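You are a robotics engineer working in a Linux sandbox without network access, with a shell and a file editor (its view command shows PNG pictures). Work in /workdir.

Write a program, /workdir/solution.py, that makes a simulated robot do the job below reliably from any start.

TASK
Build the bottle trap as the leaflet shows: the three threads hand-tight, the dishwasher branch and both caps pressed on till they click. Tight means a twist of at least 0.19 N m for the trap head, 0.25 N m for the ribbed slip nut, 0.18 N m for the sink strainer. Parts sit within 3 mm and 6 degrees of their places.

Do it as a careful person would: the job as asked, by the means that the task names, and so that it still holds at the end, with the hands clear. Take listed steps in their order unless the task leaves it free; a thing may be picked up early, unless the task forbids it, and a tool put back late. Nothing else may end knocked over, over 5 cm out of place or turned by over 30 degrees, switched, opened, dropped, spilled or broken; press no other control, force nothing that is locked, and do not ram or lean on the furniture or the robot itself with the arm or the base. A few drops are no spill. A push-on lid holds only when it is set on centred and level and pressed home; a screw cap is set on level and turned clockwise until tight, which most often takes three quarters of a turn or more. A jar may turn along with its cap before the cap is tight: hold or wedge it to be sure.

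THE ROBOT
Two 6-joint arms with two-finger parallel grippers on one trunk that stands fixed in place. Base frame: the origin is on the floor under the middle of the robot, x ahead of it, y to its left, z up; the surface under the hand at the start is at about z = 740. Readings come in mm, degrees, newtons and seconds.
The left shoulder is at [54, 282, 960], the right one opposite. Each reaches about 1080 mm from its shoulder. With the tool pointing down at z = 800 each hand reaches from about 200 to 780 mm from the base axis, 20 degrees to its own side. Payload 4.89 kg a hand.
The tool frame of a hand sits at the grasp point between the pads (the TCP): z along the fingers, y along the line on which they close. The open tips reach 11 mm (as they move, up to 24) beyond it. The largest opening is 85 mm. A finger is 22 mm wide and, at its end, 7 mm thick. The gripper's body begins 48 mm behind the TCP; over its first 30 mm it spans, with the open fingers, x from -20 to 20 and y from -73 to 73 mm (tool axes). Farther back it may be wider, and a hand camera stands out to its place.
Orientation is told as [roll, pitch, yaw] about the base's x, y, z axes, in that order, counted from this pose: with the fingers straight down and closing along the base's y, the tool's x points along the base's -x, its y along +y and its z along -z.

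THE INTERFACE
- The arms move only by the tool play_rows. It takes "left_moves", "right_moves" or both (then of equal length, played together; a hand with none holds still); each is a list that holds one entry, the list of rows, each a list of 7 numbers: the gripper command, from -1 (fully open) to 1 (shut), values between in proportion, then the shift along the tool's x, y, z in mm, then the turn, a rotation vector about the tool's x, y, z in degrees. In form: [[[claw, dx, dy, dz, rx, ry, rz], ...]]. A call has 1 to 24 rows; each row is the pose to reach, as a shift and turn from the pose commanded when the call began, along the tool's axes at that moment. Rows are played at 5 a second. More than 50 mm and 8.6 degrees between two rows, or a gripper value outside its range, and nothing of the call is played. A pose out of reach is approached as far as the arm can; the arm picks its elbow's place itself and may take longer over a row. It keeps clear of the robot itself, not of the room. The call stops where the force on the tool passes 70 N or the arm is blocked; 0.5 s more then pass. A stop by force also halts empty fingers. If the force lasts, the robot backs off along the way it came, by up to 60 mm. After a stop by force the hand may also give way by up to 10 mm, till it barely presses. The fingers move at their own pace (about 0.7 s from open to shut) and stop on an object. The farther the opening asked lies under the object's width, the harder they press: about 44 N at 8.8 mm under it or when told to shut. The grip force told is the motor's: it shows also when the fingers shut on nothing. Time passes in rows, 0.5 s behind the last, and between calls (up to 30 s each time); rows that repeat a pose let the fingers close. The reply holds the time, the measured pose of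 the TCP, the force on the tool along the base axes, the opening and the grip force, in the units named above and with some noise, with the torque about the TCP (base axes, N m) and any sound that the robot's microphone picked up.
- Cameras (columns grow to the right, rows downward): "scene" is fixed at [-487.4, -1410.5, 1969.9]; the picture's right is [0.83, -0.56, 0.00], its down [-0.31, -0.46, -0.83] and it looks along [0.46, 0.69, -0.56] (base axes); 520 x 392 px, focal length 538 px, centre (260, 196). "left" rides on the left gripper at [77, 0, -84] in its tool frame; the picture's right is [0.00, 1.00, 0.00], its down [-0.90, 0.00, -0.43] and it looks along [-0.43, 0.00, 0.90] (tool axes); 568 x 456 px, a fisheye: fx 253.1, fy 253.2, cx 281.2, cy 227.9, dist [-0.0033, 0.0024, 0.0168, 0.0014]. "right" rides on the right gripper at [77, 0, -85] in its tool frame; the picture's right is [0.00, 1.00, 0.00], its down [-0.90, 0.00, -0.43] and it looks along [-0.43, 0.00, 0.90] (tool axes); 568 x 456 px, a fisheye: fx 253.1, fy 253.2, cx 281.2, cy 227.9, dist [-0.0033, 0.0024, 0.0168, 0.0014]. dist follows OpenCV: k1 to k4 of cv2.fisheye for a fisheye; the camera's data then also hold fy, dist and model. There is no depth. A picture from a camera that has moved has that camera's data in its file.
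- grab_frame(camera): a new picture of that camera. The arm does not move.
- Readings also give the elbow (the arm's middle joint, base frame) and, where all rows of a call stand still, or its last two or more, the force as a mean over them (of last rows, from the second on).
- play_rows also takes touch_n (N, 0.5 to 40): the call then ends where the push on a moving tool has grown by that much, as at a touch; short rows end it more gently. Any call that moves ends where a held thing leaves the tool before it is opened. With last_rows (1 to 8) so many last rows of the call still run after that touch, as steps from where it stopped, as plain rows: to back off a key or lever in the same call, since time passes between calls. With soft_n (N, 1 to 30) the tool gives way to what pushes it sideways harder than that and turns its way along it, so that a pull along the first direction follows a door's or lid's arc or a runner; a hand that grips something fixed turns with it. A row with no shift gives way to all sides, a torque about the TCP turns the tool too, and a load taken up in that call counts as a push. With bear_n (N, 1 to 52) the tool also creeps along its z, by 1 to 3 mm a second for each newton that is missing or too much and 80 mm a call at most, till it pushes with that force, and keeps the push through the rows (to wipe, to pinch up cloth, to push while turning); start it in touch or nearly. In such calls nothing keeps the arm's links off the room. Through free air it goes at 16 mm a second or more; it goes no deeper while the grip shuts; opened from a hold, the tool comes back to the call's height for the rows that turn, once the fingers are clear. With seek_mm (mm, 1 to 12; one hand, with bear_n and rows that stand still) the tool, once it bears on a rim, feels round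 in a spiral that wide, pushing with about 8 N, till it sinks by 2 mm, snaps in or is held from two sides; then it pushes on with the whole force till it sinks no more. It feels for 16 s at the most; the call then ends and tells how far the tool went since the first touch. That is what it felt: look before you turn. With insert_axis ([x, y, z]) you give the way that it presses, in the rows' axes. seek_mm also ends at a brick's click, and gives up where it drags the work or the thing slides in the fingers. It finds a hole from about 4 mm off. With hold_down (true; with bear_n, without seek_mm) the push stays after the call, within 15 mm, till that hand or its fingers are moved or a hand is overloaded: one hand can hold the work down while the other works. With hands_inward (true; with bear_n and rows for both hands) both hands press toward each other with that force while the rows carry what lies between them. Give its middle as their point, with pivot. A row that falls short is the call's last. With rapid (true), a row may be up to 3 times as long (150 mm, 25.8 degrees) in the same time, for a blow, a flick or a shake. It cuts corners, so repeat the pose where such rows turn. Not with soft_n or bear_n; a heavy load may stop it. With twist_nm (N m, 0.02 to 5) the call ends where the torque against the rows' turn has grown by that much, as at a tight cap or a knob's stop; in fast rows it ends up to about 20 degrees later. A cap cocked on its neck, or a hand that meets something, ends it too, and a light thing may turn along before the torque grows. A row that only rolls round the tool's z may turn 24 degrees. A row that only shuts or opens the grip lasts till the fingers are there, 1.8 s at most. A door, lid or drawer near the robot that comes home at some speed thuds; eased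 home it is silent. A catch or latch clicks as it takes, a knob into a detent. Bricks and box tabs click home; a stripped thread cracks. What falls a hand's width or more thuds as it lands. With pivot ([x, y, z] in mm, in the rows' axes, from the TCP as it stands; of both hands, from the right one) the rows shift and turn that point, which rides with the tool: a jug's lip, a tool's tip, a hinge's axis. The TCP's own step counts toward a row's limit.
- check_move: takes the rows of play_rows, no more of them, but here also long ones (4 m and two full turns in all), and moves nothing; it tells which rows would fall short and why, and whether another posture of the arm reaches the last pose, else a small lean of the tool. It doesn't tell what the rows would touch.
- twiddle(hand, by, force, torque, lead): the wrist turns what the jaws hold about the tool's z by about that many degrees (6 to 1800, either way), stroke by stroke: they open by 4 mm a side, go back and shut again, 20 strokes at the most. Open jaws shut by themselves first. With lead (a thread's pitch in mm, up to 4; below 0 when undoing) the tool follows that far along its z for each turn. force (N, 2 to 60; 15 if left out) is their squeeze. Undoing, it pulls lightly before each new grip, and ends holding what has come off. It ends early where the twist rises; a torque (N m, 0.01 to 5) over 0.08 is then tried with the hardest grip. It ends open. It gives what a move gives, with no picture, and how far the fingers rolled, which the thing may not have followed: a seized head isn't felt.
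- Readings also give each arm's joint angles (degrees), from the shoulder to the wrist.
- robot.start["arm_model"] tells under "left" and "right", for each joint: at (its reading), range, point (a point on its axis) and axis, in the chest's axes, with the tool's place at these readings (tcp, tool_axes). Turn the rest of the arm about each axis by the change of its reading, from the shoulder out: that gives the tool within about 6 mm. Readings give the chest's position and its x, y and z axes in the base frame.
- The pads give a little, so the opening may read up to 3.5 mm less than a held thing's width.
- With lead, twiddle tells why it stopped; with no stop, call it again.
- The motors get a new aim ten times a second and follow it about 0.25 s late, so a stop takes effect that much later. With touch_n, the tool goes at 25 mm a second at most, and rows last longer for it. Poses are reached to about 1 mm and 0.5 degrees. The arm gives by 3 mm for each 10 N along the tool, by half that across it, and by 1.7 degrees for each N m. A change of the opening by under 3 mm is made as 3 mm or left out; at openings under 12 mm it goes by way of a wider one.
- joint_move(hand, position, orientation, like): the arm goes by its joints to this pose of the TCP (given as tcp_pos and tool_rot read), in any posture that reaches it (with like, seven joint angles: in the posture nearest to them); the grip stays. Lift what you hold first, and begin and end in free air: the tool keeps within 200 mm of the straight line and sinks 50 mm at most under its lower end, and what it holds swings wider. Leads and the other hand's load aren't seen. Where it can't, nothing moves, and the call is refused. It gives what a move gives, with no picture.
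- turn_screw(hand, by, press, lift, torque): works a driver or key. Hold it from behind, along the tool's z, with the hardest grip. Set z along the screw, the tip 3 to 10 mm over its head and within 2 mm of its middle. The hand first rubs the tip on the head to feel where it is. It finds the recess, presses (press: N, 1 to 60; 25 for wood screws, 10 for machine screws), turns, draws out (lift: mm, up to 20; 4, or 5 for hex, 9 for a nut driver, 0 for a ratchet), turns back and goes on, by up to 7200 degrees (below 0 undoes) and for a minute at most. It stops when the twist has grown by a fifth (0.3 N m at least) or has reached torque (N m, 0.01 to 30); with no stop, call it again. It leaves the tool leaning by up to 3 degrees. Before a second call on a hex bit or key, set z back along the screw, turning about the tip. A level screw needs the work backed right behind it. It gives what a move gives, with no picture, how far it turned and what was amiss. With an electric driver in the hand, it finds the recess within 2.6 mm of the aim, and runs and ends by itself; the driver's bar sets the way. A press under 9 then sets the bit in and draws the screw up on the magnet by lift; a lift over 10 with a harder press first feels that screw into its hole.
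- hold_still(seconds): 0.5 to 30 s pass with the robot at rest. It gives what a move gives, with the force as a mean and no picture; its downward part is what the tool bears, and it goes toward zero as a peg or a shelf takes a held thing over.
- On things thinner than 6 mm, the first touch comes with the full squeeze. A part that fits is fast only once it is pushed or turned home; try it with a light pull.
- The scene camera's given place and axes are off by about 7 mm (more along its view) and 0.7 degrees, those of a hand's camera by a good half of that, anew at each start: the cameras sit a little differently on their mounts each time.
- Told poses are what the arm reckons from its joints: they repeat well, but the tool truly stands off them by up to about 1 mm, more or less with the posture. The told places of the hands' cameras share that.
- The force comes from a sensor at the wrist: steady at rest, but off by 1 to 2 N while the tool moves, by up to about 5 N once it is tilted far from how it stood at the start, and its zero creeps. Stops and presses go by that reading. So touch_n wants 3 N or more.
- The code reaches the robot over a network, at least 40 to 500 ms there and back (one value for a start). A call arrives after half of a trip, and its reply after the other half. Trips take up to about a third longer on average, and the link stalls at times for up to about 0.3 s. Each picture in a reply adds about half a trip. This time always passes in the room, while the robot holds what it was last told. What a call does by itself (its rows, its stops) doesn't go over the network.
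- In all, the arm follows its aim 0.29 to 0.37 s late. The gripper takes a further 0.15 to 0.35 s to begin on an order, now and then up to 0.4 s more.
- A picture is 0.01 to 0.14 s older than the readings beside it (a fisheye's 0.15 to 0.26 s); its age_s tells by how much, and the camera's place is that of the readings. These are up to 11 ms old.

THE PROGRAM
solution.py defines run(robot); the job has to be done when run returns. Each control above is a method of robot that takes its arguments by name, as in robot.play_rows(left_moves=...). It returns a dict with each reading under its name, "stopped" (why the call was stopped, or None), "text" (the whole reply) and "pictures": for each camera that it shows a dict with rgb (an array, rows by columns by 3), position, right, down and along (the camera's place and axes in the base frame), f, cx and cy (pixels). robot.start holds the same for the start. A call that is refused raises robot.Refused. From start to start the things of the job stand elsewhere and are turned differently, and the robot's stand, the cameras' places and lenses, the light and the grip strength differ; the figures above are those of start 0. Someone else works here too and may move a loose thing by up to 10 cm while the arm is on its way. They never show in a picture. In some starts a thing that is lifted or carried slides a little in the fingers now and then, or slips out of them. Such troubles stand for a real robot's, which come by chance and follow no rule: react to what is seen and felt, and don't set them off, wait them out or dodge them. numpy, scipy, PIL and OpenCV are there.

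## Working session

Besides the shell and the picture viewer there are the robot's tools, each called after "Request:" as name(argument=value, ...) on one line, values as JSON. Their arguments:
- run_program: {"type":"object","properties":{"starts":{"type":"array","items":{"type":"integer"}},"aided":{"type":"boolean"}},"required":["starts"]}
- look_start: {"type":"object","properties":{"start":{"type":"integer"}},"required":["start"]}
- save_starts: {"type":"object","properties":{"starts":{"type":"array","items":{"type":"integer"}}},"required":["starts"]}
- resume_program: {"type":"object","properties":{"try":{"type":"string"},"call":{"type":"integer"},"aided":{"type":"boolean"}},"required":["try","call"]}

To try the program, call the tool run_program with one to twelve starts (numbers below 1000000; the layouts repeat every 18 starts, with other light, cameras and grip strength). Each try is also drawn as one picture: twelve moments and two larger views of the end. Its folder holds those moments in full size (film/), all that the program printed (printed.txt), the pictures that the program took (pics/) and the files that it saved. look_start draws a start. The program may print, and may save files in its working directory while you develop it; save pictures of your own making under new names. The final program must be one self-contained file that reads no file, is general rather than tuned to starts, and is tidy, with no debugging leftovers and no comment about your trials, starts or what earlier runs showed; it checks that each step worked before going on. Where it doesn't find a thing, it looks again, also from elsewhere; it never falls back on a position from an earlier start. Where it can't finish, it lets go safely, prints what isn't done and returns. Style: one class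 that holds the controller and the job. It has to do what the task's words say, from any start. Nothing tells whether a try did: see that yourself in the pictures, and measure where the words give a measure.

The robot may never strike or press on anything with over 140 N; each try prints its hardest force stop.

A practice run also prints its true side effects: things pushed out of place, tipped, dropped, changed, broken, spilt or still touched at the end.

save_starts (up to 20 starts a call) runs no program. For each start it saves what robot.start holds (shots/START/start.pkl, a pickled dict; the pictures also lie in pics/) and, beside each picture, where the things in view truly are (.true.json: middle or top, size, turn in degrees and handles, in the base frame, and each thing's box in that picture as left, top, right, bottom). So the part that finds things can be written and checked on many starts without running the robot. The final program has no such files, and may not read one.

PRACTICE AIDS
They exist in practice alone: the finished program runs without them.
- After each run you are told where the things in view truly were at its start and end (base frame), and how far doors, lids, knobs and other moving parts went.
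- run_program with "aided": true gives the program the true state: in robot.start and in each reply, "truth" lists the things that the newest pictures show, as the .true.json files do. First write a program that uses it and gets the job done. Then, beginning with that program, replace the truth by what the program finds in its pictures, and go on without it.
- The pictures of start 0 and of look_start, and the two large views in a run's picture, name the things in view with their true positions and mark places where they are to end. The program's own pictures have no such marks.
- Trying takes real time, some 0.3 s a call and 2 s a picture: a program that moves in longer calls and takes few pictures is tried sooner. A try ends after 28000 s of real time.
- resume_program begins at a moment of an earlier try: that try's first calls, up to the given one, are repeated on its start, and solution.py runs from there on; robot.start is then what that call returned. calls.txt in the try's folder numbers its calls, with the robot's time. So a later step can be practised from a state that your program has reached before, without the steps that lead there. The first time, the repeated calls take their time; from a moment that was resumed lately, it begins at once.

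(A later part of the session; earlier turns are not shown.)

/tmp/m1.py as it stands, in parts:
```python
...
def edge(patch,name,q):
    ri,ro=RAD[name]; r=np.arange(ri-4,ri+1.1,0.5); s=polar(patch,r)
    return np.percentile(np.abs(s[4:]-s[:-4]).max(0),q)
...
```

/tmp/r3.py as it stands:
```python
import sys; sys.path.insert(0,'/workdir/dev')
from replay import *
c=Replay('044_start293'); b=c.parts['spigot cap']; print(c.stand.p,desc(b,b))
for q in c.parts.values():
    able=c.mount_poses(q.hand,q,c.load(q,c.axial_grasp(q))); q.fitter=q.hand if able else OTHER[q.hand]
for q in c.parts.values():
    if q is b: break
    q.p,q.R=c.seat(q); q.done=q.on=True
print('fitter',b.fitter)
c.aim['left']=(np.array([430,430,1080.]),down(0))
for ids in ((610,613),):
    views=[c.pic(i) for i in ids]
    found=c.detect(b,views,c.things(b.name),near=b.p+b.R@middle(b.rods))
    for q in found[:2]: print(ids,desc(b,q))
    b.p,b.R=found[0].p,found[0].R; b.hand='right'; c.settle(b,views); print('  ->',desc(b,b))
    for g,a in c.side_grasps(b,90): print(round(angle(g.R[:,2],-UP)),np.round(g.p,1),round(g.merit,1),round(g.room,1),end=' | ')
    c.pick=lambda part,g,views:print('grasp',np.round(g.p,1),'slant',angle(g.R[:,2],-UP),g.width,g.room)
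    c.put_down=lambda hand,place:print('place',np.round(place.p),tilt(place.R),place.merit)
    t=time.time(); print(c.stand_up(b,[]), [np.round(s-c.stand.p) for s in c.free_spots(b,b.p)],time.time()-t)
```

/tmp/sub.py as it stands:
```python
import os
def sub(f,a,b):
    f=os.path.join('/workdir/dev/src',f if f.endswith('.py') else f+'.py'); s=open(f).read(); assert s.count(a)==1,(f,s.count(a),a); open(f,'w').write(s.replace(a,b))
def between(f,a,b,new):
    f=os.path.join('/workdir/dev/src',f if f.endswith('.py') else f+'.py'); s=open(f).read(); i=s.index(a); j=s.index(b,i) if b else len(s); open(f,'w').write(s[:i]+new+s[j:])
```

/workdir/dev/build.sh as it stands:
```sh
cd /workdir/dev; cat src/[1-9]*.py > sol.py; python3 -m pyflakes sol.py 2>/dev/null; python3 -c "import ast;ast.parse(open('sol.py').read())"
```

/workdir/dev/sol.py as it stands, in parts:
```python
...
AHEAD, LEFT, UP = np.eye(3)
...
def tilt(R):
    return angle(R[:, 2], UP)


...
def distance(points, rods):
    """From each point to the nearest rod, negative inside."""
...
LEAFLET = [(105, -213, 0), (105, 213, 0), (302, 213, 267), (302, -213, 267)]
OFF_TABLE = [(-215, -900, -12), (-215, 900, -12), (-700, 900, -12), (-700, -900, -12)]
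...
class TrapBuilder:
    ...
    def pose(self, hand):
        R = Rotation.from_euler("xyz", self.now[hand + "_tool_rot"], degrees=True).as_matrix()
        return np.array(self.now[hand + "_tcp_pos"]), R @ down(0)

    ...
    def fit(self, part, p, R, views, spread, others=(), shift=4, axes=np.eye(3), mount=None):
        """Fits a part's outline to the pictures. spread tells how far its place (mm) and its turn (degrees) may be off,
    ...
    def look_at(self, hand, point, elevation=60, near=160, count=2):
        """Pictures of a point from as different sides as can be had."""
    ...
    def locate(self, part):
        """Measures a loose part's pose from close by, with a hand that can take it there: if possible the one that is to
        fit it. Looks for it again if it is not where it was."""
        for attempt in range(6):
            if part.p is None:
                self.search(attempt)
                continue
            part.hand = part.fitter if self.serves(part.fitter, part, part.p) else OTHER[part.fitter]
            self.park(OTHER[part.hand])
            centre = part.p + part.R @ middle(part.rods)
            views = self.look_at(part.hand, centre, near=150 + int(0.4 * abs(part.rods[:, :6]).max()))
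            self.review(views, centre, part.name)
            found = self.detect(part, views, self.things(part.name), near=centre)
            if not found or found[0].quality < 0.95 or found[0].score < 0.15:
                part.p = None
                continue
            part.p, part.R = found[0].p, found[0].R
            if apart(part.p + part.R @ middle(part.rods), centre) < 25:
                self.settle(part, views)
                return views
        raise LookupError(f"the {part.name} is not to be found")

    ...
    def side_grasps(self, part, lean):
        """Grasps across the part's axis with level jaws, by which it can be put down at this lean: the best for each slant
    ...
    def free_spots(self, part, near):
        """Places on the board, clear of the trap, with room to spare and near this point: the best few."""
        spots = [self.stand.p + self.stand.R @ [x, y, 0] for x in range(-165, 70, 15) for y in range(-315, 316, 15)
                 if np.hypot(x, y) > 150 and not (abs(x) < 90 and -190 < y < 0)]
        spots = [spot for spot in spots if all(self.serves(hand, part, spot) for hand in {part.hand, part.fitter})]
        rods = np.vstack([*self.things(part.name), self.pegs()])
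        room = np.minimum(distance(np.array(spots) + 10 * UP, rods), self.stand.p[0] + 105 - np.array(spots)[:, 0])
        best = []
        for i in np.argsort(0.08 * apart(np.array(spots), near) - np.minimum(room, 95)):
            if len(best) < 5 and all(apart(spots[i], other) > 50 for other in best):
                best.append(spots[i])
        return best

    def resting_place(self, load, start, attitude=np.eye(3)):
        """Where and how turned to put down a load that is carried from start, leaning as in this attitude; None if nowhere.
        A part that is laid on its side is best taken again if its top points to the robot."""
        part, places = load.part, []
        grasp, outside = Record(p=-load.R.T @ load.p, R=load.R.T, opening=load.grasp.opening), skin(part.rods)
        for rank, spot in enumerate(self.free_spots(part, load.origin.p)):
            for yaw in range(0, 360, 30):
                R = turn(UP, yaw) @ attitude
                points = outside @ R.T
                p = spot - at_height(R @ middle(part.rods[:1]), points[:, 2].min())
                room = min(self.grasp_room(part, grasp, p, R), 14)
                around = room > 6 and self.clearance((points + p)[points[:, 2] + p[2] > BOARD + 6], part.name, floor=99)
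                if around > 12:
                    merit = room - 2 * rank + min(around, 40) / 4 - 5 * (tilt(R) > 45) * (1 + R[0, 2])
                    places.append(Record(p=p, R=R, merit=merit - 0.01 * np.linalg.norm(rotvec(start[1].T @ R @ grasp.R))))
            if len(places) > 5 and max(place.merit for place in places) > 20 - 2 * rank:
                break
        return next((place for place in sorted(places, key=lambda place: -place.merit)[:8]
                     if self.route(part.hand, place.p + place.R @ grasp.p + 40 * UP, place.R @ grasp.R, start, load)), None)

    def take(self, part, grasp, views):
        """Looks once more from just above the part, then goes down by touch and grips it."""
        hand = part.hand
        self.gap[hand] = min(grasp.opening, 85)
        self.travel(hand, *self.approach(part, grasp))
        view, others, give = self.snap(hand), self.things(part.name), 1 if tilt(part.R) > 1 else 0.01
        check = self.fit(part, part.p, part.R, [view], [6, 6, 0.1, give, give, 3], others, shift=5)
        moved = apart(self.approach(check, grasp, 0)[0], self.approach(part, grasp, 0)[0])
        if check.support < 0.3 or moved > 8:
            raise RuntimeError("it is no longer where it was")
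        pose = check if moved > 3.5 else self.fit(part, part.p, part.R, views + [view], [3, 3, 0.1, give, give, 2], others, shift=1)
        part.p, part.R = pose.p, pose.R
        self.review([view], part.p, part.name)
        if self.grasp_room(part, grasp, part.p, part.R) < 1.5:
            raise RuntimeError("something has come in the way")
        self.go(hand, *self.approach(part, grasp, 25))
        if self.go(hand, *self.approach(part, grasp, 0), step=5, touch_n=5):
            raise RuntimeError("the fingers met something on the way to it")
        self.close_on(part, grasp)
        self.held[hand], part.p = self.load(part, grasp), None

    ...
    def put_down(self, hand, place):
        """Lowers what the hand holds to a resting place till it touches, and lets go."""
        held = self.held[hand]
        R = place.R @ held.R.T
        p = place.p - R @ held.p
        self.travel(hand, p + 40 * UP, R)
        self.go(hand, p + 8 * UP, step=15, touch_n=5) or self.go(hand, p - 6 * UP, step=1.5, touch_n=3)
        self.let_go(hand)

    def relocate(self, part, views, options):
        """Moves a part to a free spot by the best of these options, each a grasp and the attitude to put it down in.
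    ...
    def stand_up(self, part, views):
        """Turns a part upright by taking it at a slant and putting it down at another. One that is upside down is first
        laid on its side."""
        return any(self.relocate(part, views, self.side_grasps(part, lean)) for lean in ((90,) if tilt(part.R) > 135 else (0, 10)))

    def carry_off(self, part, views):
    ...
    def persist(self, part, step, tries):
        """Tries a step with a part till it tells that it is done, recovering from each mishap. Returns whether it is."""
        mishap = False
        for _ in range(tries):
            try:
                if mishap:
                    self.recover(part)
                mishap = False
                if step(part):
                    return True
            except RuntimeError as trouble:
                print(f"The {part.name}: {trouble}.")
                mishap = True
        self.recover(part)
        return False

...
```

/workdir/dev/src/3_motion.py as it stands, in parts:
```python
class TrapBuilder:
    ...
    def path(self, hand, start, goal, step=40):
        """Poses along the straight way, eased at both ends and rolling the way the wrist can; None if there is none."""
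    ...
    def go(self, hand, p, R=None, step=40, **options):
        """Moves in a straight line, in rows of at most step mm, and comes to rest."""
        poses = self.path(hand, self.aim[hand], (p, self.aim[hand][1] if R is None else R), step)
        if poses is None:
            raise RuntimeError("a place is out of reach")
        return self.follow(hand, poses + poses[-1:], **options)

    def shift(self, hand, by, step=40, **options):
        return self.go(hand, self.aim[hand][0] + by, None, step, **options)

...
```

```bash
cd /workdir; grep -n "redone" dev/src/3_motion.py; python3 - <<'E'
import sys; sys.path.insert(0,'/tmp')
from sub import *
sub('7_grasp','''        room = np.minimum(distance(np.array(spots) + 10 * UP, rods), self.stand.p[0] + 105 - np.array(spots)[:, 0])
''','''        ahead = np.array(spots)[:, 0] - self.stand.p[0]
        room = np.min([distance(np.array(spots) + 10 * UP, rods), LEAFLET[0][0] - ahead, ahead - OFF_TABLE[0][0] + 10], 0)
''')
sub('7_grasp','''"""Places on the board, clear of the trap, with room to spare and near this point: the best few."""''','''"""Places on the board near this point, with room to the trap, the other things and the table's edge: the best few."""''')
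sub('7_grasp','''        A part that is laid on its side is best taken again if its top points to the robot."""''','''        A part that is laid on its side is best taken again if its top points to the robot; a side pipe, which may
        topple it, should point away from the table's edge."""''')
sub('7_grasp','''                    merit = room - 2 * rank + min(around, 40) / 4 - 5 * (tilt(R) > 45) * (1 + R[0, 2])
''','''                    merit = room - 2 * rank + min(around, 40) / 4
                    merit -= 5 * (1 + R[0, 2]) if tilt(R) > 45 else (part.aim is not None) * (1 - R[0, 0])
''')
sub('7_grasp','''till it touches, and lets go."""''','''till it touches, presses it level and lets go."""''')
sub('7_grasp','''self.go(hand, p - 6 * UP, step=1.5, touch_n=3)
''','''self.go(hand, p - 6 * UP, step=1.5, touch_n=3)
        if held.part.way != "soft":
            self.shift(hand, -2 * UP, step=1)
''')
sub('6_find','''            views = self.look_at(part.hand, centre, near=150 + int(0.4 * abs(part.rods[:, :6]).max()))
''','''            views = self.look_at(part.hand, centre, elevation=(60, 70, 52)[part.mishaps % 3],
                                 near=150 + int(0.4 * abs(part.rods[:, :6]).max()), count=2 + (part.mishaps > 1))
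''')
sub('6_find','''        fit it. Looks for it again if it is not where it was."""''','''        fit it. After a mishap it looks from other heights. Searches for the part if it is not where it was."""''')
sub('9_job','''                mishap = True
''','''                mishap, part.mishaps = True, part.mishaps + 1
''')
E
cat dev/src/3_motion.py
```

```text
16:                                   on=False, threaded=False, fast=False, pressed=0, redone=0, done=False)
class TrapBuilder:
    """The controller of both arms and the job. A step that goes wrong raises RuntimeError and is tried again."""

    def __init__(self, robot):
        self.robot, self.now = robot, robot.start
        self.arms = {hand: self.arm_geometry(robot.start["arm_model"][hand]) for hand in SIDES}
        self.aim = {hand: self.pose(hand) for hand in SIDES}    # the poses commanded
        self.gap = dict.fromkeys(SIDES, 85.0)                   # the openings commanded
        self.held = dict.fromkeys(SIDES)                        # the part in the hand and its pose in the tool frame
        self.mount = {hand: np.zeros(6) for hand in SIDES}      # corrections to the cameras' places and axes
        self.wood = {}                                          # the board's colour in each camera
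        self.sounds = ""
        self.planned = []                                       # rods of parts that are yet to come on the trap
        self.parts = {name: Record(**{"aim": None, "mouth": None, **spec, "rods": np.array(spec["rods"], float)},
                                   name=name, ring=spec["rests"] is LEANING, p=None, R=None, last=None, fitter=None,
                                   on=False, threaded=False, fast=False, pressed=0, redone=0, done=False)
                      for name, spec in PARTS.items()}
        self.stand = Record(name="stand", colour="pale", p=None, R=np.eye(3),
                            rods=np.array(BOWL + [[*PLATE[i - 1], *PLATE[i], 0, 0] for i in range(4)], float))

    # ---------------------------------------------------------------- moving

    def arm_geometry(self, model):
        point, normal = np.array(model["point"]), np.array(model["axis"][1])
        upper, fore = (np.linalg.norm(np.cross(normal, point[b] - point[a])) for a, b in ((1, 3), (3, 4)))
        return Record(base=point[0] + self.now["chest position"], offset=abs((point[5] - point[0]) @ normal),
                      upper=upper, fore=fore, wrist=abs((point[6] - point[5]) @ model["axis"][5]),
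                      tool=abs((model["tcp"] - point[5]) @ model["axis"][6]), range=np.delete(model["range"], 2, 0))

    def pose(self, hand):
        R = Rotation.from_euler("xyz", self.now[hand + "_tool_rot"], degrees=True).as_matrix()
        return np.array(self.now[hand + "_tcp_pos"]), R @ down(0)

    def force(self, hand):
        return np.array(self.now[hand + "_ft_force"])

    def wrist_roll(self, hand):
        """The last joint's angle, growing with a clockwise turn of the tool."""
        return -SIDES[hand] * self.now[hand + "_joint angles"][6]

    def joints(self, hand, p, R):
        """The arm's joint angles at a pose, in the posture it works in; None if out of reach."""
        arm, side = self.arms[hand], SIDES[hand]
        wrist = p - arm.tool * R[:, 2] - arm.base
        if np.hypot(*wrist[:2]) < arm.offset + 100:
            return None
        pan = bearing(wrist) + side * np.degrees(np.arcsin(arm.offset / np.hypot(*wrist[:2])))
        out, normal = heading(pan), heading(pan + 90)
        link = unit(np.cross(R[:, 2], normal))
        end = wrist - arm.wrist * link
        cosine = ((end @ out) ** 2 + end[2] ** 2 - arm.upper ** 2 - arm.fore ** 2) / (2 * arm.upper * arm.fore)
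        if abs(cosine) > 0.99:
            return None
        elbow = np.arccos(cosine)
        shoulder = np.arctan2(end @ out, end[2]) - np.arctan2(arm.fore * np.sin(elbow), arm.upper + arm.fore * cosine)
        roll = np.arctan2(R[:, 0] @ np.cross(link, R[:, 2]), -R[:, 0] @ link)
        q = np.array([-side * pan, *np.degrees([shoulder, elbow, shoulder + elbow + np.arctan2(link[2], link @ out),
                                                np.arccos(-side * (R[:, 2] @ normal)), -side * roll])])
        return q if (q > arm.range[:, 0] + 1).all() and (q < arm.range[:, 1] - 1).all() and q[4] > 15 else None

    def reachable(self, hand, *poses):
        """Whether the arm gets to all these poses with its wrist at ease."""
        return all(q is not None and q[3] < 215 and 25 < q[4] < 155 and abs(q[5]) < ROLL_LIMIT
                   for q in (self.joints(hand, *pose) for pose in poses))

    def path(self, hand, start, goal, step=40):
        """Poses along the straight way, eased at both ends and rolling the way the wrist can; None if there is none."""
        (p0, R0), (p, R) = start, goal
        lean = rotvec(swing(R0[:, 2], R[:, 2]))
        short = rotvec((turn(lean) @ R0).T @ R)[2]
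        for roll in (short, short - 360 * np.sign(short)):
            n = int(np.ceil(1.3 * max(0.1, np.linalg.norm(p - p0) / step, np.linalg.norm([*lean, roll]) / 8.4)))
            share = np.arange(n + 1) / n
            poses = [(p0 + (p - p0) * u, turn(lean, u) @ R0 @ turn(UP, roll * u))
                     for u in share - 0.3 * np.sin(2 * np.pi * share) / (2 * np.pi)]
            q = [self.joints(hand, *pose) for pose in poses]
            if all(x is not None for x in q) and abs(np.diff(q, axis=0)).max() < 60:
                return poses[1:]
        return None

    def play(self, hand, poses, **options):
        """Plays up to 24 poses as one call. Returns why it stopped early, or None."""
        p0, R0 = self.aim[hand]
        claw = float(np.clip(1 - 2 * self.gap[hand] / 85, -1, 1))
        rows = [[claw, *(R0.T @ (p - p0)).tolist(), *rotvec(R0.T @ R).tolist()] for p, R in poses]
        try:
            self.now = self.robot.play_rows(**{hand + "_moves": [rows]}, **options)
        except self.robot.Refused as refusal:
            raise RuntimeError(f"a move was refused: {refusal}") from None
        self.sounds += self.now["text"].partition("heard")[2]
        stopped, (p, R), (q, Q) = self.now["stopped"], poses[-1], self.pose(hand)
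        if stopped:
            self.aim = {each: self.pose(each) for each in SIDES}
            if "held thing" in stopped and any(self.held[each] and each in stopped for each in SIDES):
                raise RuntimeError("it slipped out of the fingers")
        elif "bear_n" in options:
            self.aim[hand] = p + R[:, 2] * ((q - 0.5 * self.force(hand) - p) @ R[:, 2]), R
        elif options or np.linalg.norm(self.force(hand)) > 3:
            self.aim[hand] = p, R
        else:
            trust = 1 if np.linalg.norm(q - p) > 1.5 else 0.25 * (np.linalg.norm(p - p0) > 3)
            self.aim[hand] = p + trust * (q - p), R @ turn(rotvec(R.T @ Q), trust)
        return stopped

    def follow(self, hand, poses, **options):
        for i in range(0, len(poses), 20):
            stopped = self.play(hand, poses[i:i + 20], **options)
            if stopped and not options:
                raise RuntimeError("the arm was stopped: " + stopped)
            if stopped:
                return stopped
        return None

    def go(self, hand, p, R=None, step=40, **options):
        """Moves in a straight line, in rows of at most step mm, and comes to rest."""
        poses = self.path(hand, self.aim[hand], (p, self.aim[hand][1] if R is None else R), step)
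        if poses is None:
            raise RuntimeError("a place is out of reach")
        return self.follow(hand, poses + poses[-1:], **options)

    def shift(self, hand, by, step=40, **options):
        return self.go(hand, self.aim[hand][0] + by, None, step, **options)

    def stay(self, hand, rows=2, **options):
        return self.play(hand, [self.aim[hand]] * rows, **options)

    def roll(self, hand, degrees, rate, **options):
        """Turns clockwise about the tool's axis, by at most rate degrees a row."""
        (p, R), n = self.aim[hand], int(np.ceil(abs(degrees) / rate))
        poses = [(p, R @ turn(UP, degrees * (i + 1) / n)) for i in range(n)]
        rows = min(24, int(175 / rate))
        for i in range(0, n, rows):
            stopped = self.play(hand, [(self.aim[hand][0], Q) for _, Q in poses[i:i + rows]], **options)
            if stopped:
                return stopped
        return None

    def grip(self, hand, gap):
        self.gap[hand] = min(gap, 85)
        self.stay(hand)
        return self.now[hand + "_finger_gap"]
```

```bash
cd /workdir; python3 - <<'E'
import sys; sys.path.insert(0,'/tmp')
from sub import *
sub('3_motion','pressed=0, redone=0, done=False','pressed=0, redone=0, mishaps=0, done=False')
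sub('7_grasp','''        pose = check if moved > 3.5 else self.fit(part, part.p, part.R, views + [view], [3, 3, 0.1, give, give, 2], others, shift=1)
        part.p, part.R = pose.p, pose.R
''','''        if moved < 3.5:
            check = self.fit(part, part.p, part.R, views + [view], [3, 3, 0.1, give, give, 2], others, shift=1)
        part.p, part.R = check.p, check.R
''')
sub('7_grasp','''        return any(self.relocate(part, views, self.side_grasps(part, lean)) for lean in ((90,) if tilt(part.R) > 135 else (0, 10)))
''','''        leans = (90,) if tilt(part.R) > 135 else (0, 10)
        return any(self.relocate(part, views, self.side_grasps(part, lean)) for lean in leans)
''')
E
sh dev/build.sh; awk 'length>130{print FILENAME": "FNR}' dev/sol.py; export OMP_NUM_THREADS=1; python3 /tmp/r3.py | tail -2; python3 /tmp/r2.py | tail; cp dev/sol.py dev/sol_v5.py; cp dev/sol.py solution.py
```

```text
place [ 442. -312.  764.] 90.00000000000001 17.17156436876248
True [array([-151., -315.,   -0.]), array([-120.,  105.,    0.]), array([-75., 135.,   0.]), array([-15., 150.,   0.]), array([-150.,  -45.,   -0.])] 3.9675419330596924
  -> c=[ 611.7 -184.5  779.2] tilt=0 xz=-0 yaw=-149 sup=0.00 score=0.00
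(819, 823) c=[ 612.  -183.5  779.5] tilt=0 xz=0 yaw=-149 sup=0.68 score=0.60
(819, 823) c=[ 646.5 -184.2  779.6] tilt=0 xz=-0 yaw=-32 sup=0.55 score=0.34
(819, 823) c=[ 611.7 -183.5  778.4] tilt=88 xz=7 yaw=-160 sup=0.34 score=0.39
  -> c=[ 612.  -183.4  779.3] tilt=0 xz=0 yaw=-149 sup=0.00 score=0.00
tool [ 585.8 -198.6  844.4] [[-0.86, -0.51, -0.0], [-0.51, 0.86, 0.0], [0.0, 0.0, -1.0]]
top None [np.float64(-5.4), np.float64(-4.0), np.float64(-3.5), np.float64(-8.9), np.float64(-6.3), np.float64(-6.4), np.float64(-1.0), np.float64(-5.8), np.float64(-8.4), np.float64(-7.5), np.float64(-8.2), np.float64(-8.1)]
grasp [50.3 -0.  45.7] slant 8.055590712325888e-05 yaw -179.99999999995052 17.0 27.0 11.026518151185385
place [516.  56. 752.] -89.36381638065748 22.41110327065207
False True
```

Request:
run_program(starts=[290,293,294,308,311,312])

```text
start 290: the program ran to its end; ended at 1414 s after 728 calls; force stops 0; side effects: none; picture: runs/046_start290/film.png
truly, at the start (base frame, mm): catch cup middle [473.0, -3.0, 785.0], turned 76.0 degrees; bowl seal middle [495.0, 200.0, 763.0], turned -90.0 degrees; vent float middle [745.0, 182.0, 764.0], turned -13.0 degrees; dip tube middle [611.0, -423.0, 822.0], turned -129.0 degrees; slip washer middle [485.0, -190.0, 764.0], turned -90.0 degrees; strainer gasket middle [585.0, -350.0, 763.0], turned -90.0 degrees; strainer insert middle [674.0, -288.0, 770.0], turned -164.0 degrees; trap head middle [644.0, 231.0, 775.0], turned 80.0 degrees; vent cap middle [523.0, 278.0, 765.0], turned 49.0 degrees; ribbed slip nut middle [449.0, -280.0, 763.0], turned -34.0 degrees; dishwasher branch middle [589.0, -196.0, 779.0], turned 31.0 degrees; spigot cap middle [448.0, -428.0, 752.0], turned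 -179.0 degrees; sink strainer middle [685.0, -190.0, 772.0], turned -90.0 degrees; trap bowl stand middle [635.0, -50.0, 791.0], turned -90.0 degrees; trap parts board middle [690.0, -50.0, 761.0], turned -90.0 degrees; leaflet middle [839.0, -50.0, 885.0], turned -90.0 degrees
truly, at the end (base frame, mm): catch cup middle [635.0, -50.0, 807.0], turned 170.0 degrees; dip tube middle [636.0, -50.0, 859.0], turned 10.0 degrees; slip washer middle [636.0, -50.0, 898.0], turned -120.0 degrees; strainer gasket middle [636.0, -50.0, 972.0], turned -89.0 degrees; strainer insert middle [636.0, -49.0, 997.0], turned -57.0 degrees; trap head middle [636.0, -81.0, 857.0], turned -90.0 degrees; vent cap middle [636.0, -114.0, 893.0], turned -72.0 degrees; ribbed slip nut middle [636.0, -50.0, 896.0], turned -70.0 degrees; dishwasher branch middle [636.0, -29.0, 951.0], turned -90.0 degrees; spigot cap middle [636.0, 6.0, 972.0], turned 76.0 degrees; sink strainer middle [636.0, -50.0, 979.0], turned -139.0 degrees
The dishwasher branch: the arm was stopped: stopped in row 2 (right hand): the held thing left the tool; the commanded pose is now the measured one.
The spigot cap: it is no longer where it was.
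The bottle trap is built.

start 293: the program ran to its end; ended at 1908 s after 881 calls; force stops 0; side effects: none; picture: runs/046_start293/film.png
truly, at the start (base frame, mm): catch cup middle [527.0, 114.0, 785.0], turned 162.0 degrees; bowl seal middle [445.0, 250.0, 763.0], turned -90.0 degrees; vent float middle [642.0, 200.0, 764.0], turned 118.0 degrees; dip tube middle [558.0, -373.0, 822.0], turned -107.0 degrees; slip washer middle [435.0, -140.0, 764.0], turned -90.0 degrees; strainer gasket middle [535.0, -300.0, 763.0], turned -90.0 degrees; strainer insert middle [424.0, -209.0, 770.0], turned 66.0 degrees; trap head middle [449.0, 354.0, 772.0], turned -152.0 degrees; vent cap middle [626.0, 376.0, 755.0], turned -11.0 degrees; ribbed slip nut middle [420.0, 18.0, 763.0], turned 75.0 degrees; dishwasher branch middle [535.0, -190.0, 779.0], turned -90.0 degrees; spigot cap middle [460.0, -400.0, 750.0], turned -96.0 degrees; sink strainer middle [635.0, -140.0, 772.0], turned -90.0 degrees; trap bowl stand middle [585.0, 0.0, 791.0], turned -90.0 degrees; trap parts board middle [640.0, 0.0, 761.0], turned -90.0 degrees; leaflet middle [789.0, 0.0, 885.0], turned -90.0 degrees
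truly, at the end (base frame, mm): dip tube middle [586.0, 0.0, 859.0], turned 47.0 degrees; slip washer middle [586.0, 0.0, 898.0], turned 83.0 degrees; strainer gasket middle [586.0, 0.0, 972.0], turned -100.0 degrees; strainer insert middle [586.0, 0.0, 996.0], turned 63.0 degrees; trap head middle [585.0, -31.0, 857.0], turned -90.0 degrees; vent cap middle [585.0, -64.0, 893.0], turned 126.0 degrees; ribbed slip nut middle [586.0, 0.0, 896.0], turned -77.0 degrees; dishwasher branch middle [586.0, 21.0, 951.0], turned -92.0 degrees; spigot cap middle [588.0, 56.0, 972.0], turned 155.0 degrees; sink strainer middle [586.0, 1.0, 979.0], turned -142.0 degrees
The catch cup: it slipped out of the fingers.
The catch cup: it is not on the trap.
The trap head: it slipped out of the fingers.
The trap head: it slipped out of the fingers.
The bottle trap is built.

start 294: the program ran to its end; ended at 1601 s after 752 calls; force stops 0; side effects: none; picture: runs/046_start294/film.png
truly, at the start (base frame, mm): catch cup middle [637.0, 175.0, 785.0], turned -95.0 degrees; bowl seal middle [545.0, 300.0, 763.0], turned -90.0 degrees; vent float middle [752.0, 251.0, 764.0], turned -75.0 degrees; dip tube middle [701.0, -323.0, 822.0], turned 152.0 degrees; slip washer middle [535.0, -90.0, 764.0], turned -90.0 degrees; strainer gasket middle [635.0, -250.0, 763.0], turned -90.0 degrees; strainer insert middle [678.0, -160.0, 770.0], turned -11.0 degrees; trap head middle [625.0, 412.0, 771.0], turned 95.0 degrees; vent cap middle [736.0, 343.0, 765.0], turned -96.0 degrees; ribbed slip nut middle [600.0, -179.0, 763.0], turned -52.0 degrees; dishwasher branch middle [572.0, 66.0, 779.0], turned -78.0 degrees; spigot cap middle [537.0, -286.0, 762.0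], turned -148.0 degrees; sink strainer middle [703.0, -76.0, 772.0], turned 4.0 degrees; trap bowl stand middle [685.0, 50.0, 791.0], turned -90.0 degrees; trap parts board middle [740.0, 50.0, 761.0], turned -90.0 degrees; leaflet middle [889.0, 50.0, 885.0], turned -90.0 degrees
truly, at the end (base frame, mm): catch cup middle [685.0, 50.0, 807.0], turned 3.0 degrees; dip tube middle [686.0, 50.0, 859.0], turned 60.0 degrees; slip washer middle [686.0, 50.0, 898.0], turned -162.0 degrees; strainer gasket middle [686.0, 50.0, 972.0], turned -96.0 degrees; strainer insert middle [686.0, 50.0, 996.0], turned 22.0 degrees; trap head middle [685.0, 19.0, 857.0], turned -90.0 degrees; vent cap middle [685.0, -14.0, 893.0], turned 139.0 degrees; ribbed slip nut middle [686.0, 50.0, 896.0], turned 62.0 degrees; dishwasher branch middle [686.0, 71.0, 951.0], turned -91.0 degrees; spigot cap middle [687.0, 106.0, 972.0], turned 143.0 degrees; sink strainer middle [686.0, 50.0, 979.0], turned 86.0 degrees
The dishwasher branch stands 3 degrees askew.
The bottle trap is built.

start 308: the program ran to its end; ended at 1662 s after 735 calls; force stops 0; side effects: none; picture: runs/046_start308/film.png
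truly, at the start (base frame, mm): catch cup middle [473.0, -3.0, 785.0], turned 76.0 degrees; bowl seal middle [495.0, 200.0, 763.0], turned -90.0 degrees; vent float middle [745.0, 182.0, 764.0], turned -13.0 degrees; dip tube middle [611.0, -423.0, 822.0], turned -129.0 degrees; slip washer middle [485.0, -190.0, 764.0], turned -90.0 degrees; strainer gasket middle [585.0, -350.0, 763.0], turned -90.0 degrees; strainer insert middle [674.0, -288.0, 770.0], turned -164.0 degrees; trap head middle [644.0, 231.0, 775.0], turned 80.0 degrees; vent cap middle [523.0, 278.0, 765.0], turned 49.0 degrees; ribbed slip nut middle [449.0, -280.0, 763.0], turned -34.0 degrees; dishwasher branch middle [589.0, -196.0, 779.0], turned 31.0 degrees; spigot cap middle [447.0, -428.0, 752.0], turned -179.0 degrees; sink strainer middle [685.0, -190.0, 772.0], turned -90.0 degrees; trap bowl stand middle [635.0, -50.0, 791.0], turned -90.0 degrees; trap parts board middle [690.0, -50.0, 761.0], turned -90.0 degrees; leaflet middle [839.0, -50.0, 885.0], turned -90.0 degrees
truly, at the end (base frame, mm): dip tube middle [635.0, -49.0, 859.0], turned 13.0 degrees; slip washer middle [636.0, -49.0, 898.0], turned -150.0 degrees; strainer gasket middle [636.0, -49.0, 972.0], turned 38.0 degrees; strainer insert middle [635.0, -48.0, 996.0], turned 179.0 degrees; trap head middle [635.0, -81.0, 857.0], turned -90.0 degrees; vent cap middle [635.0, -114.0, 893.0], turned -71.0 degrees; ribbed slip nut middle [635.0, -50.0, 896.0], turned -33.0 degrees; dishwasher branch middle [635.0, -29.0, 951.0], turned -90.0 degrees; spigot cap middle [635.0, 7.0, 972.0], turned -43.0 degrees; sink strainer middle [635.0, -49.0, 979.0], turned 41.0 degrees
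The bottle trap is built.

start 311: the program ran to its end; ended at 1626 s after 849 calls; force stops 0; side effects: none; picture: runs/046_start311/film.png
truly, at the start (base frame, mm): catch cup middle [527.0, 114.0, 785.0], turned 162.0 degrees; bowl seal middle [445.0, 250.0, 763.0], turned -90.0 degrees; vent float middle [642.0, 200.0, 764.0], turned 118.0 degrees; dip tube middle [558.0, -373.0, 822.0], turned -107.0 degrees; slip washer middle [435.0, -140.0, 764.0], turned -90.0 degrees; strainer gasket middle [535.0, -300.0, 763.0], turned -90.0 degrees; strainer insert middle [424.0, -209.0, 770.0], turned 66.0 degrees; trap head middle [449.0, 354.0, 772.0], turned -152.0 degrees; vent cap middle [626.0, 376.0, 755.0], turned -11.0 degrees; ribbed slip nut middle [420.0, 18.0, 763.0], turned 75.0 degrees; dishwasher branch middle [535.0, -190.0, 779.0], turned -90.0 degrees; spigot cap middle [460.0, -400.0, 750.0], turned -96.0 degrees; sink strainer middle [635.0, -140.0, 772.0], turned -90.0 degrees; trap bowl stand middle [585.0, 0.0, 791.0], turned -90.0 degrees; leaflet middle [789.0, 0.0, 885.0], turned -90.0 degrees; trap parts board middle [640.0, 0.0, 761.0], turned -90.0 degrees
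truly, at the end (base frame, mm): dip tube middle [586.0, 1.0, 859.0], turned 41.0 degrees; slip washer middle [586.0, 1.0, 898.0], turned -91.0 degrees; strainer gasket middle [586.0, 1.0, 972.0], turned 32.0 degrees; strainer insert middle [586.0, 1.0, 996.0], turned 68.0 degrees; trap head middle [585.0, -31.0, 857.0], turned -90.0 degrees; vent cap middle [585.0, -63.0, 893.0], turned 134.0 degrees; ribbed slip nut middle [585.0, 1.0, 896.0], turned -80.0 degrees; dishwasher branch middle [585.0, 21.0, 951.0], turned -89.0 degrees; spigot cap middle [584.0, 57.0, 972.0], turned -49.0 degrees; sink strainer middle [586.0, 1.0, 979.0], turned -75.0 degrees
The vent cap: it does not go on to its seat.
The strainer gasket: it did not come up with the hand.
The bottle trap is built.

start 312: the program ran to its end; ended at 1449 s after 706 calls; force stops 0; side effects: none; picture: runs/046_start312/film.png
truly, at the start (base frame, mm): catch cup middle [637.0, 175.0, 785.0], turned -95.0 degrees; bowl seal middle [545.0, 300.0, 763.0], turned -90.0 degrees; vent float middle [752.0, 251.0, 764.0], turned -75.0 degrees; dip tube middle [701.0, -323.0, 822.0], turned 152.0 degrees; slip washer middle [535.0, -90.0, 764.0], turned -90.0 degrees; strainer gasket middle [635.0, -250.0, 763.0], turned -90.0 degrees; strainer insert middle [678.0, -160.0, 770.0], turned -11.0 degrees; trap head middle [625.0, 412.0, 771.0], turned 95.0 degrees; vent cap middle [736.0, 343.0, 765.0], turned -96.0 degrees; ribbed slip nut middle [600.0, -179.0, 763.0], turned -52.0 degrees; dishwasher branch middle [572.0, 66.0, 779.0], turned -78.0 degrees; spigot cap middle [537.0, -286.0, 762.0], turned -148.0 degrees; sink strainer middle [703.0, -76.0, 772.0], turned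 4.0 degrees; trap bowl stand middle [685.0, 50.0, 791.0], turned -90.0 degrees; trap parts board middle [740.0, 50.0, 761.0], turned -90.0 degrees; leaflet middle [889.0, 50.0, 885.0], turned -90.0 degrees
truly, at the end (base frame, mm): catch cup middle [684.0, 50.0, 807.0], turned -107.0 degrees; dip tube middle [685.0, 50.0, 859.0], turned -53.0 degrees; slip washer middle [684.0, 51.0, 898.0], turned -91.0 degrees; strainer gasket middle [685.0, 51.0, 972.0], turned 149.0 degrees; strainer insert middle [685.0, 52.0, 996.0], turned 21.0 degrees; trap head middle [685.0, 19.0, 857.0], turned -90.0 degrees; vent cap middle [685.0, -14.0, 893.0], turned 24.0 degrees; ribbed slip nut middle [685.0, 50.0, 896.0], turned 7.0 degrees; dishwasher branch middle [684.0, 71.0, 951.0], turned -89.0 degrees; spigot cap middle [684.0, 107.0, 972.0], turned 32.0 degrees; sink strainer middle [685.0, 51.0, 979.0], turned -165.0 degrees
The bottle trap is built.
```

View /workdir/runs/046_start293/film.png

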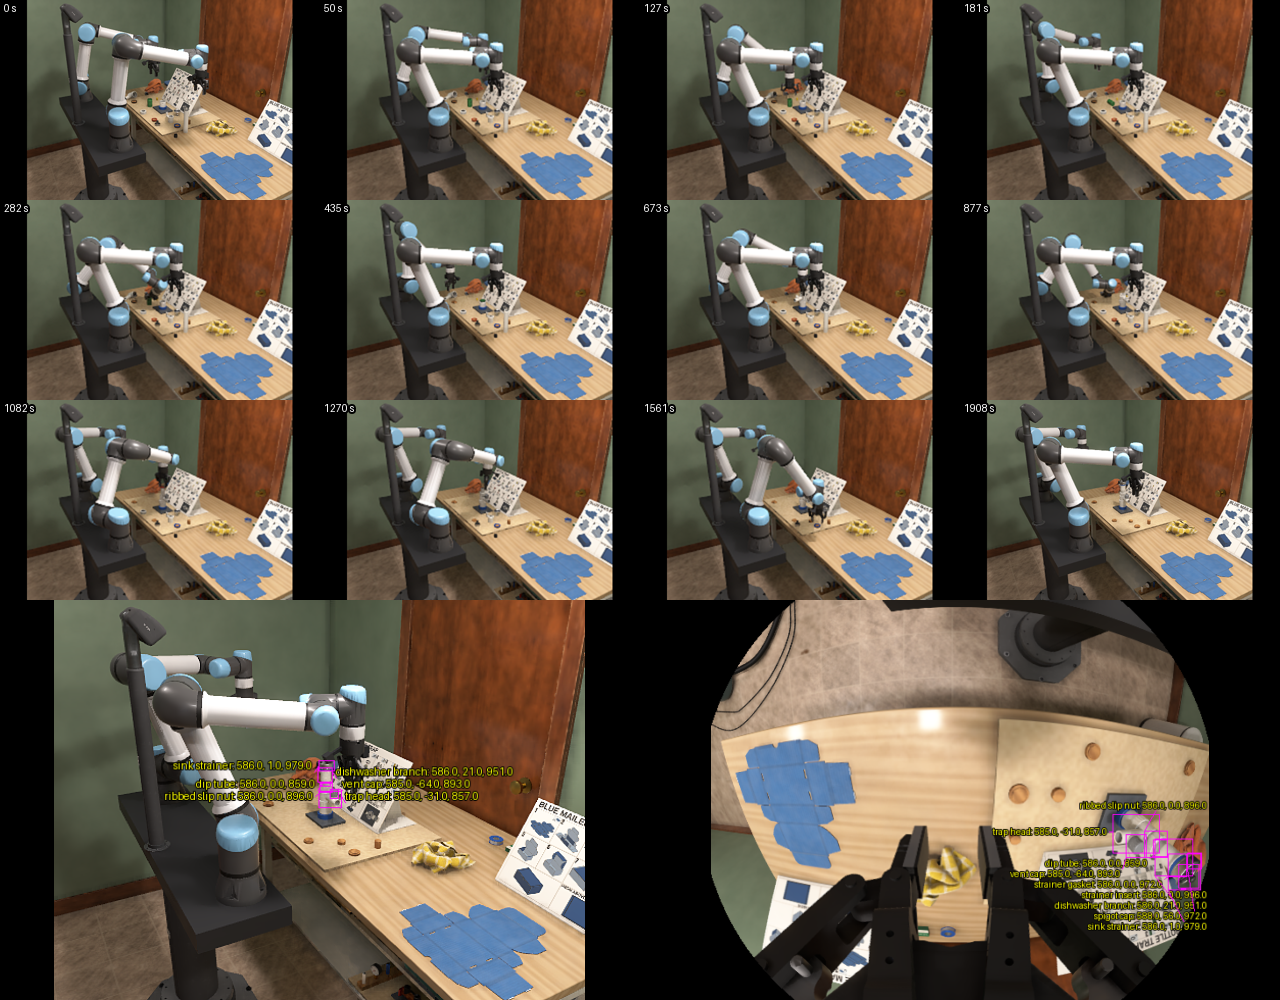

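```bash
cd /workdir; cat dev/src/8_mount.py; head -30 runs/046_start311/calls.txt
```

```text
    # ---------------------------------------------------------------- putting a part on

    def host(self, part):
        return self.parts.get(part.host[0], self.stand)

    def seat(self, part):
        """A part's pose when it is home: over its host as that was measured, or as it will stand."""
        host = self.host(part)
        p, R = (host.p, host.R) if host is self.stand or host.done else self.seat(host)
        p = p + R @ [part.host[1], 0, BOARD + part.heights[0] - p[2]]
        return at_height(p, BOARD + part.heights[2]), self.stand.R @ turn(UP, part.aim or 0)

    def mount_poses(self, hand, part, load):
        """Tool poses, beside and above the seat, from which to put on a part that is held so: the best first."""
        seat, upright = self.seat(part)
        options = []
        for yaw in range(0, 360, 15) if part.aim is None else [0]:
            R = turn(UP, yaw) @ upright @ load.R.T
            home, points = seat - R @ load.p, hand_points(part.grip[1] + 10) @ R.T
            above = home + (part.heights[0] - part.heights[2] + 16) * UP
            beside = above - 40 * unit(at_height(R[:, 0], 0))
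            if self.reachable(hand, (home, R), (above + 4 * UP, R), (beside + 10 * UP, R)):
                room = self.clearance((points + home)[points[:, 2] > points[:, 2].min() + 15], part.name)
                roll = self.joints(hand, home, R)[5] * -SIDES[hand]
                options.append((min(room, 10) - abs(roll + 100 * (part.way == "screw")) / 60, beside, R))
        return [option[1:] for option in sorted(options, key=lambda option: -option[0])]

    def hover(self, part):
        hand = part.hand
        for p, R in self.mount_poses(hand, part, self.held[hand]):
            while self.clearance(self.body(hand) @ R.T + p) < 9:
                p = p + 3 * UP
            if self.route(hand, p, R):
                return self.travel(hand, p, R)
        raise RuntimeError("its seat is out of reach")

    def in_hand(self, part, view):
        """The held part's pose in a picture: as it was taken, unless it fits clearly better tilted or turned in the fingers."""
        held, give = self.held[part.hand], 2 if part.rods[0, 5] > 100 else 0.01
        p, R = view.R @ held.p, view.R @ held.R
        pose = self.fit(part, view.tcp + p, R, [view], [5, 1.5, 0.05, give, give, 2], shift=7, axes=view.R)
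        turns, spread = [np.eye(3)], [5, 1.5, 0.5, 1, 8, 2]
        if part.aim is not None:
            turns = [turn(view.R[:, 1], lean) @ turn(UP, yaw) for lean in range(-4, 5, 2) for yaw in range(-15, 16, 3)]
            spread = [5, 1.5, 2, 1, 8, 4]
        slid = max((self.fit(part, view.tcp + Q @ p, Q @ R, [view], spread, shift=7, axes=view.R) for Q in turns),
                   key=lambda pose: pose.support)
        differs = angle(slid.R[:, 2], R[:, 2]) > 3 or abs(wrap(bearing(slid.R[:, 0]) - bearing(pose.R[:, 0]))) > 1.2
        return slid if differs and slid.support > pose.support + 0.08 else pose

    def line_up(self, part):
        """Measures the held part and its seat in one picture, which cancels the camera's own error. Returns the seat."""
        held, host, view = self.held[part.hand], self.host(part), self.snap(part.hand)
        pose = self.in_hand(part, view)
        if pose.support < 0.3 or part.ring and self.tint(part, pose, [view], ()) < -0.35:
            raise RuntimeError("it does not show in the hand as it was taken")
        held.p, held.R = (pose.p - view.tcp) @ view.R, view.R.T @ pose.R
        off_centre = apart(held.p + held.R[:, 2] * part.grip[0], 0 * UP)
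        if angle(held.R[:, 2], -UP) > 3 or off_centre > (2.6 if part.way == "screw" else 5):
            raise RuntimeError("it has slid in the fingers")
        others = self.things(host.name)[host is self.stand:] + [placed(part.rods, pose.p, pose.R)]
        for shift in (2, 8):
            pose = self.fit(host, host.p, host.R, [view], [shift, shift, 0.05, 0.01, 0.01, 1], others, shift=shift)
            if pose.support > 0.5 - shift / 50:
                host.p, host.R = pose.p, pose.R
                return self.seat(part)[0]
        raise RuntimeError("its seat is not to be seen")

    def base_height(self, hand):
        """Of the held part's lower end over the board."""
        p, R = self.pose(hand)
        return (p + R @ self.held[hand].p)[2] - BOARD

    def lower(self, part, seat):
        """Lowers the part on to its seat by touch. Where it catches on a rim, it lifts it and tries a little aside."""
        hand, held = part.hand, self.held[part.hand]
        entry, bears, home = part.heights
        R = self.seat(part)[1] @ held.R.T if part.aim is not None else \
            swing(self.aim[hand][1] @ held.R[:, 2], UP) @ self.aim[hand][1]
        last = home + 1.3 + max(0, tip(part.grip[1]) - held.p[2]) if part.way == "soft" else bears - 4
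        heights = np.r_[np.arange(entry + 4, entry - 5, -2), np.arange(entry - 8, bears + 6, -5), np.arange(bears + 5, last, -2)]
        heights = np.r_[np.unique(heights[heights > last])[::-1], last, last]
        origin = at_height(seat, BOARD) - R @ held.p
        self.go(hand, origin + max(entry + 16, self.base_height(hand)) * UP, R, step=15)
        part.on = True
        for nudge in NUDGES:
            self.go(hand, origin + nudge + (entry + 7) * UP, R, step=5)
            touched = self.follow(hand, [(origin + nudge + z * UP, R) for z in heights], touch_n=3.5 + 1.5 * nudge.any())
            if not touched or self.base_height(hand) < bears + (8 if part.way == "set" else 3.5):
                return
            self.go(hand, at_height(self.aim[hand][0], origin[2] + entry + 7), step=10)
        raise RuntimeError("it does not go on to its seat")

    def lift_off(self, part):
        """Lifts the held part clear of the trap. If it sticks there, the hand lets go instead."""
        hand = part.hand
        rise = part.heights[0] + 18 - self.base_height(hand)
        if rise > 0 and self.shift(hand, rise * UP, step=4, touch_n=6):
            self.shift(hand, 0.3 * self.force(hand)[2] * UP)
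            self.let_go(hand)
            raise RuntimeError("it sticks on the trap")
        part.on = part.threaded = False

    def push_home(self, hand, limit, depth):
        """Pushes down step by step till something clicks, the force reaches the limit or the hand has sunk by depth."""
        floor = self.pose(hand)[0][2] - depth
        for _ in range(16):
            if "snap" in self.sounds or self.force(hand)[2] > limit or self.pose(hand)[0][2] < floor:
                break
            self.shift(hand, -2 * UP)
        self.shift(hand, 0.3 * max(0, self.force(hand)[2]) * UP)

    def tamp(self, part, gap, yaw, limit=0):
        """Presses on the top of a part with the fingertips, this far apart: lightly, or up to a limit."""
        hand, top = part.hand, self.seat(part)[0] + (part.rods[:3, 5].max() + tip(gap)) * UP
        self.gap[hand] = gap
        self.travel(hand, top + 25 * UP, down(yaw))
        self.go(hand, top + 8 * UP, step=5, touch_n=5) or self.go(hand, top - 6 * UP, step=1.5, touch_n=4)
        if limit and self.pose(hand)[0][2] < top[2] + 4:
            self.push_home(hand, limit, 6)
            part.pressed += 1
            self.gap[hand] = gap + 6
        self.go(hand, top + 25 * UP, step=10)

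    def press(self, part):
        """Presses a cap or the branch home from above."""
        yaw = bearing(-self.mount_poses(part.hand, part, self.load(part, self.axial_grasp(part)))[0][1][:, 0])
        self.tamp(part, 0 if part.aim is None else 37, yaw, 45)

    def brace(self, hand):
        """Holds the branch against turning, from the side."""
        branch, (point, yaw, lean, opening, gap) = self.parts["dishwasher branch"], BRACES[hand]
        R = down(bearing(branch.R[:, 0]) + yaw, lean)
        p = branch.p + branch.R @ point - 10 * R[:, 2]
        self.gap[hand] = opening
        self.travel(hand, p - 120 * R[:, 2] + 30 * UP, R)
        self.go(hand, p - 50 * R[:, 2], step=20)
        if self.go(hand, p, step=5, touch_n=5):
            raise RuntimeError("the holding hand met something")
        self.grip(hand, gap)

    def regrip(self, part, p, roll):
        """Takes a new hold of a threaded part, with the tool at p and the wrist turned to this roll."""
        hand, width, R = part.hand, part.grip[1], self.aim[part.hand][1]
        self.grip(hand, width + 12)
        self.go(hand, p, swing(R[:, 2], -UP) @ R)
        self.roll(hand, roll - self.wrist_roll(hand), 24)
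        self.go(hand, p)
        self.grip(hand, width - 10)

    def unscrew(self, part):
        start = self.pose(part.hand)[0]
        for stroke in range(4):
            self.regrip(part, start + 1.7 * stroke * UP, ROLL_LIMIT)
            self.roll(part.hand, -2 * ROLL_LIMIT, 8, bear_n=3)
        self.regrip(part, start + 6 * UP, 0)

    def screw(self, part):
        """Turns the part clockwise, stroke by stroke, till it seats, then slowly to the twist that makes it tight."""
        hand, helper = part.hand, part.name == "sink strainer" and OTHER[part.hand]
        start, turned = self.pose(hand)[0], 0
        travel = self.base_height(hand) - part.heights[2]

        def regrip(roll):
            self.regrip(part, start - min(turned / 180, travel) * UP, roll)

        def stroke(degrees, rate, push, twist):
            before = self.wrist_roll(hand)
            self.stay(hand, bear_n=push)
            stopped = self.roll(hand, min(degrees, ROLL_LIMIT - before), rate, bear_n=push, twist_nm=twist)
            return self.wrist_roll(hand) - before, bool(stopped and "torque" in stopped)

        if helper:
            self.brace(helper)
        part.threaded = True
        while not part.fast and turned < 1500:
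            if self.wrist_roll(hand) > ROLL_LIMIT - 30:
                regrip(-ROLL_LIMIT)
            more, stiff = stroke(990 - turned, 8, 8, 0.15) if turned < 960 else stroke(90, 3, 10, 0.1)
            turned += max(more, 5)
            if stiff:
                regrip(min(self.wrist_roll(hand) - 1, 90))
                more, part.fast = stroke(36, 1, 13, part.twist)
                turned += max(more, 5)
        self.let_go(hand)
        if helper:
            self.let_go(helper, back=120)
            self.park(helper)

    def put_on(self, part):
        hand = part.hand
        self.hover(part)
        self.lower(part, self.line_up(part))
        if part.way == "screw":
            return self.screw(part)
        if part.way == "press":
            self.push_home(hand, 30, 4)
        self.let_go(hand, back=max(30, round(part.heights[0] - part.heights[2] - part.grip[0]) + 20))
        if part.way == "press" and "snap" not in self.sounds:
            self.press(part)
        if part.name == "strainer gasket":
            for way in (0, 70):
                self.tamp(part, 36, bearing(self.host(part).R[:, 0]) - way)

1 3.4 s play_rows
2 5.3 s play_rows
3 9.9 s play_rows
4 11.1 s play_rows
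5 11.2 s grab_frame
6 12.9 s play_rows
7 14.3 s play_rows
8 16.7 s play_rows
9 17.8 s play_rows
10 17.9 s grab_frame
11 20.4 s play_rows
12 21.9 s play_rows
13 23.1 s play_rows
14 23.2 s grab_frame
15 25.3 s play_rows
16 26.4 s play_rows
17 26.5 s grab_frame
18 28.8 s play_rows
19 29.9 s play_rows
20 30.0 s grab_frame
21 33.0 s play_rows
22 34.1 s play_rows
23 34.3 s grab_frame
24 36.8 s play_rows
25 37.9 s play_rows
26 38.0 s grab_frame
27 40.7 s play_rows
28 44.5 s play_rows
29 45.6 s play_rows
30 45.7 s grab_frame
```

```bash
cd /workdir; cat /tmp/v.py; ls runs/046_start311/pics | tr '\n' ' '
```

```text
import sys,json,numpy as np
from PIL import Image,ImageDraw
run=sys.argv[1]; ids=sys.argv[2].split(',')
import glob
ims=[]
for i in ids:
    p=glob.glob(f'/workdir/runs/{run}/pics/{int(i):03d}_*.png')[0]
    im=Image.open(p).convert('RGB').crop((110,60,450,400)); ImageDraw.Draw(im).text((4,4),i,fill=(255,255,0)); ims.append(im)
    j=json.load(open(p[:-3]+'json')); print(i,j['position'],j['along'])
n=int(sys.argv[3]); W=Image.new('RGB',(340*n,340*((len(ims)+n-1)//n)))
for k,im in enumerate(ims): W.paste(im,(340*(k%n),340*(k//n)))
W.save('/tmp/v.png')
000_left.json 000_left.png 000_right.json 000_right.png 000_scene.json 000_scene.png 007_right.json 007_right.png 013_right.json 013_right.png 018_right.json 018_right.png 021_right.json 021_right.png 025_right.json 025_right.png 029_right.json 029_right.png 032_right.json 032_right.png 037_left.json 037_left.png 044_left.json 044_left.png 049_left.json 049_left.png 052_left.json 052_left.png 056_left.json 056_left.png 060_left.json 060_left.png 063_left.json 063_left.png 069_left.json 069_left.png 073_left.json 073_left.png 076_left.json 076_left.png 088_left.json 088_left.png 098_left.json 098_left.png 102_left.json 102_left.png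 106_left.json 106_left.png 111_left.json 111_left.png 114_left.json 114_left.png 143_left.json 143_left.png 153_left.json 153_left.png 157_left.json 157_left.png 160_left.json 160_left.png 164_left.json 164_left.png 167_left.json 167_left.png 186_left.json 186_left.png 190_left.json 190_left.png 195_left.json 195_left.png 204_left.json 204_left.png 259_left.json 259_left.png 262_left.json 262_left.png 265_left.json 265_left.png 268_left.json 268_left.png 272_left.json 272_left.png 281_left.json 281_left.png 291_left.json 291_left.png 294_left.json 294_left.png 298_left.json 298_left.png 302_left.json 302_left.png 305_left.json 305_left.png 309_left.json 309_left.png 312_left.json 312_left.png 328_left.json 328_left.png 332_left.json 332_left.png 335_left.json 335_left.png 344_left.json 344_left.png 405_left.json 405_left.png 408_left.json 408_left.png 412_left.json 412_left.png 421_left.json 421_left.png 435_left.json 435_left.png 438_left.json 438_left.png 443_right.json 443_right.png 446_right.json 446_right.png 449_right.json 449_right.png 459_right.json 459_right.png 469_right.json 469_right.png 472_right.json 472_right.png 477_right.json 477_right.png 480_right.json 480_right.png 483_right.json 483_right.png 491_right.json 491_right.png 500_right.json 500_right.png 505_right.json 505_right.png 508_right.json 508_right.png 512_right.json 512_right.png 515_right.json 515_right.png 526_right.json 526_right.png 576_right.json 576_right.png 579_right.json 579_right.png 582_right.json 582_right.png 585_right.json 585_right.png 588_right.json 588_right.png 596_right.json 596_right.png 612_right.json 612_right.png 615_right.json 615_right.png 619_right.json 619_right.png 622_right.json 622_right.png 625_right.json 625_right.png 642_right.json 642_right.png 645_right.json 645_right.png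 648_right.json 648_right.png 652_right.json 652_right.png 656_right.json 656_right.png 672_right.json 672_right.png 675_right.json 675_right.png 678_right.json 678_right.png 687_right.json 687_right.png 700_right.json 700_right.png 704_right.json 704_right.png 708_right.json 708_right.png 711_right.json 711_right.png 714_right.json 714_right.png 752_right.json 752_right.png 755_right.json 755_right.png 758_right.json 758_right.png 778_right.json 778_right.png 796_right.json 796_right.png 799_right.json 799_right.png 802_right.json 802_right.png 807_right.json 807_right.png 810_right.json 810_right.png 818_right.json 818_right.png 876_right.json 876_right.png 879_right.json 879_right.png 883_right.json 883_right.png 886_right.json 886_right.png 889_right.json 889_right.png 897_right.json 897_right.png 906_right.json 906_right.png 910_right.json 910_right.png 
```

```bash
cd /workdir; python3 /tmp/v.py 046_start311 291,298,305,312,328,335,344,405,412,421,435,438 4 >/dev/null
```

```text
(no output)
```

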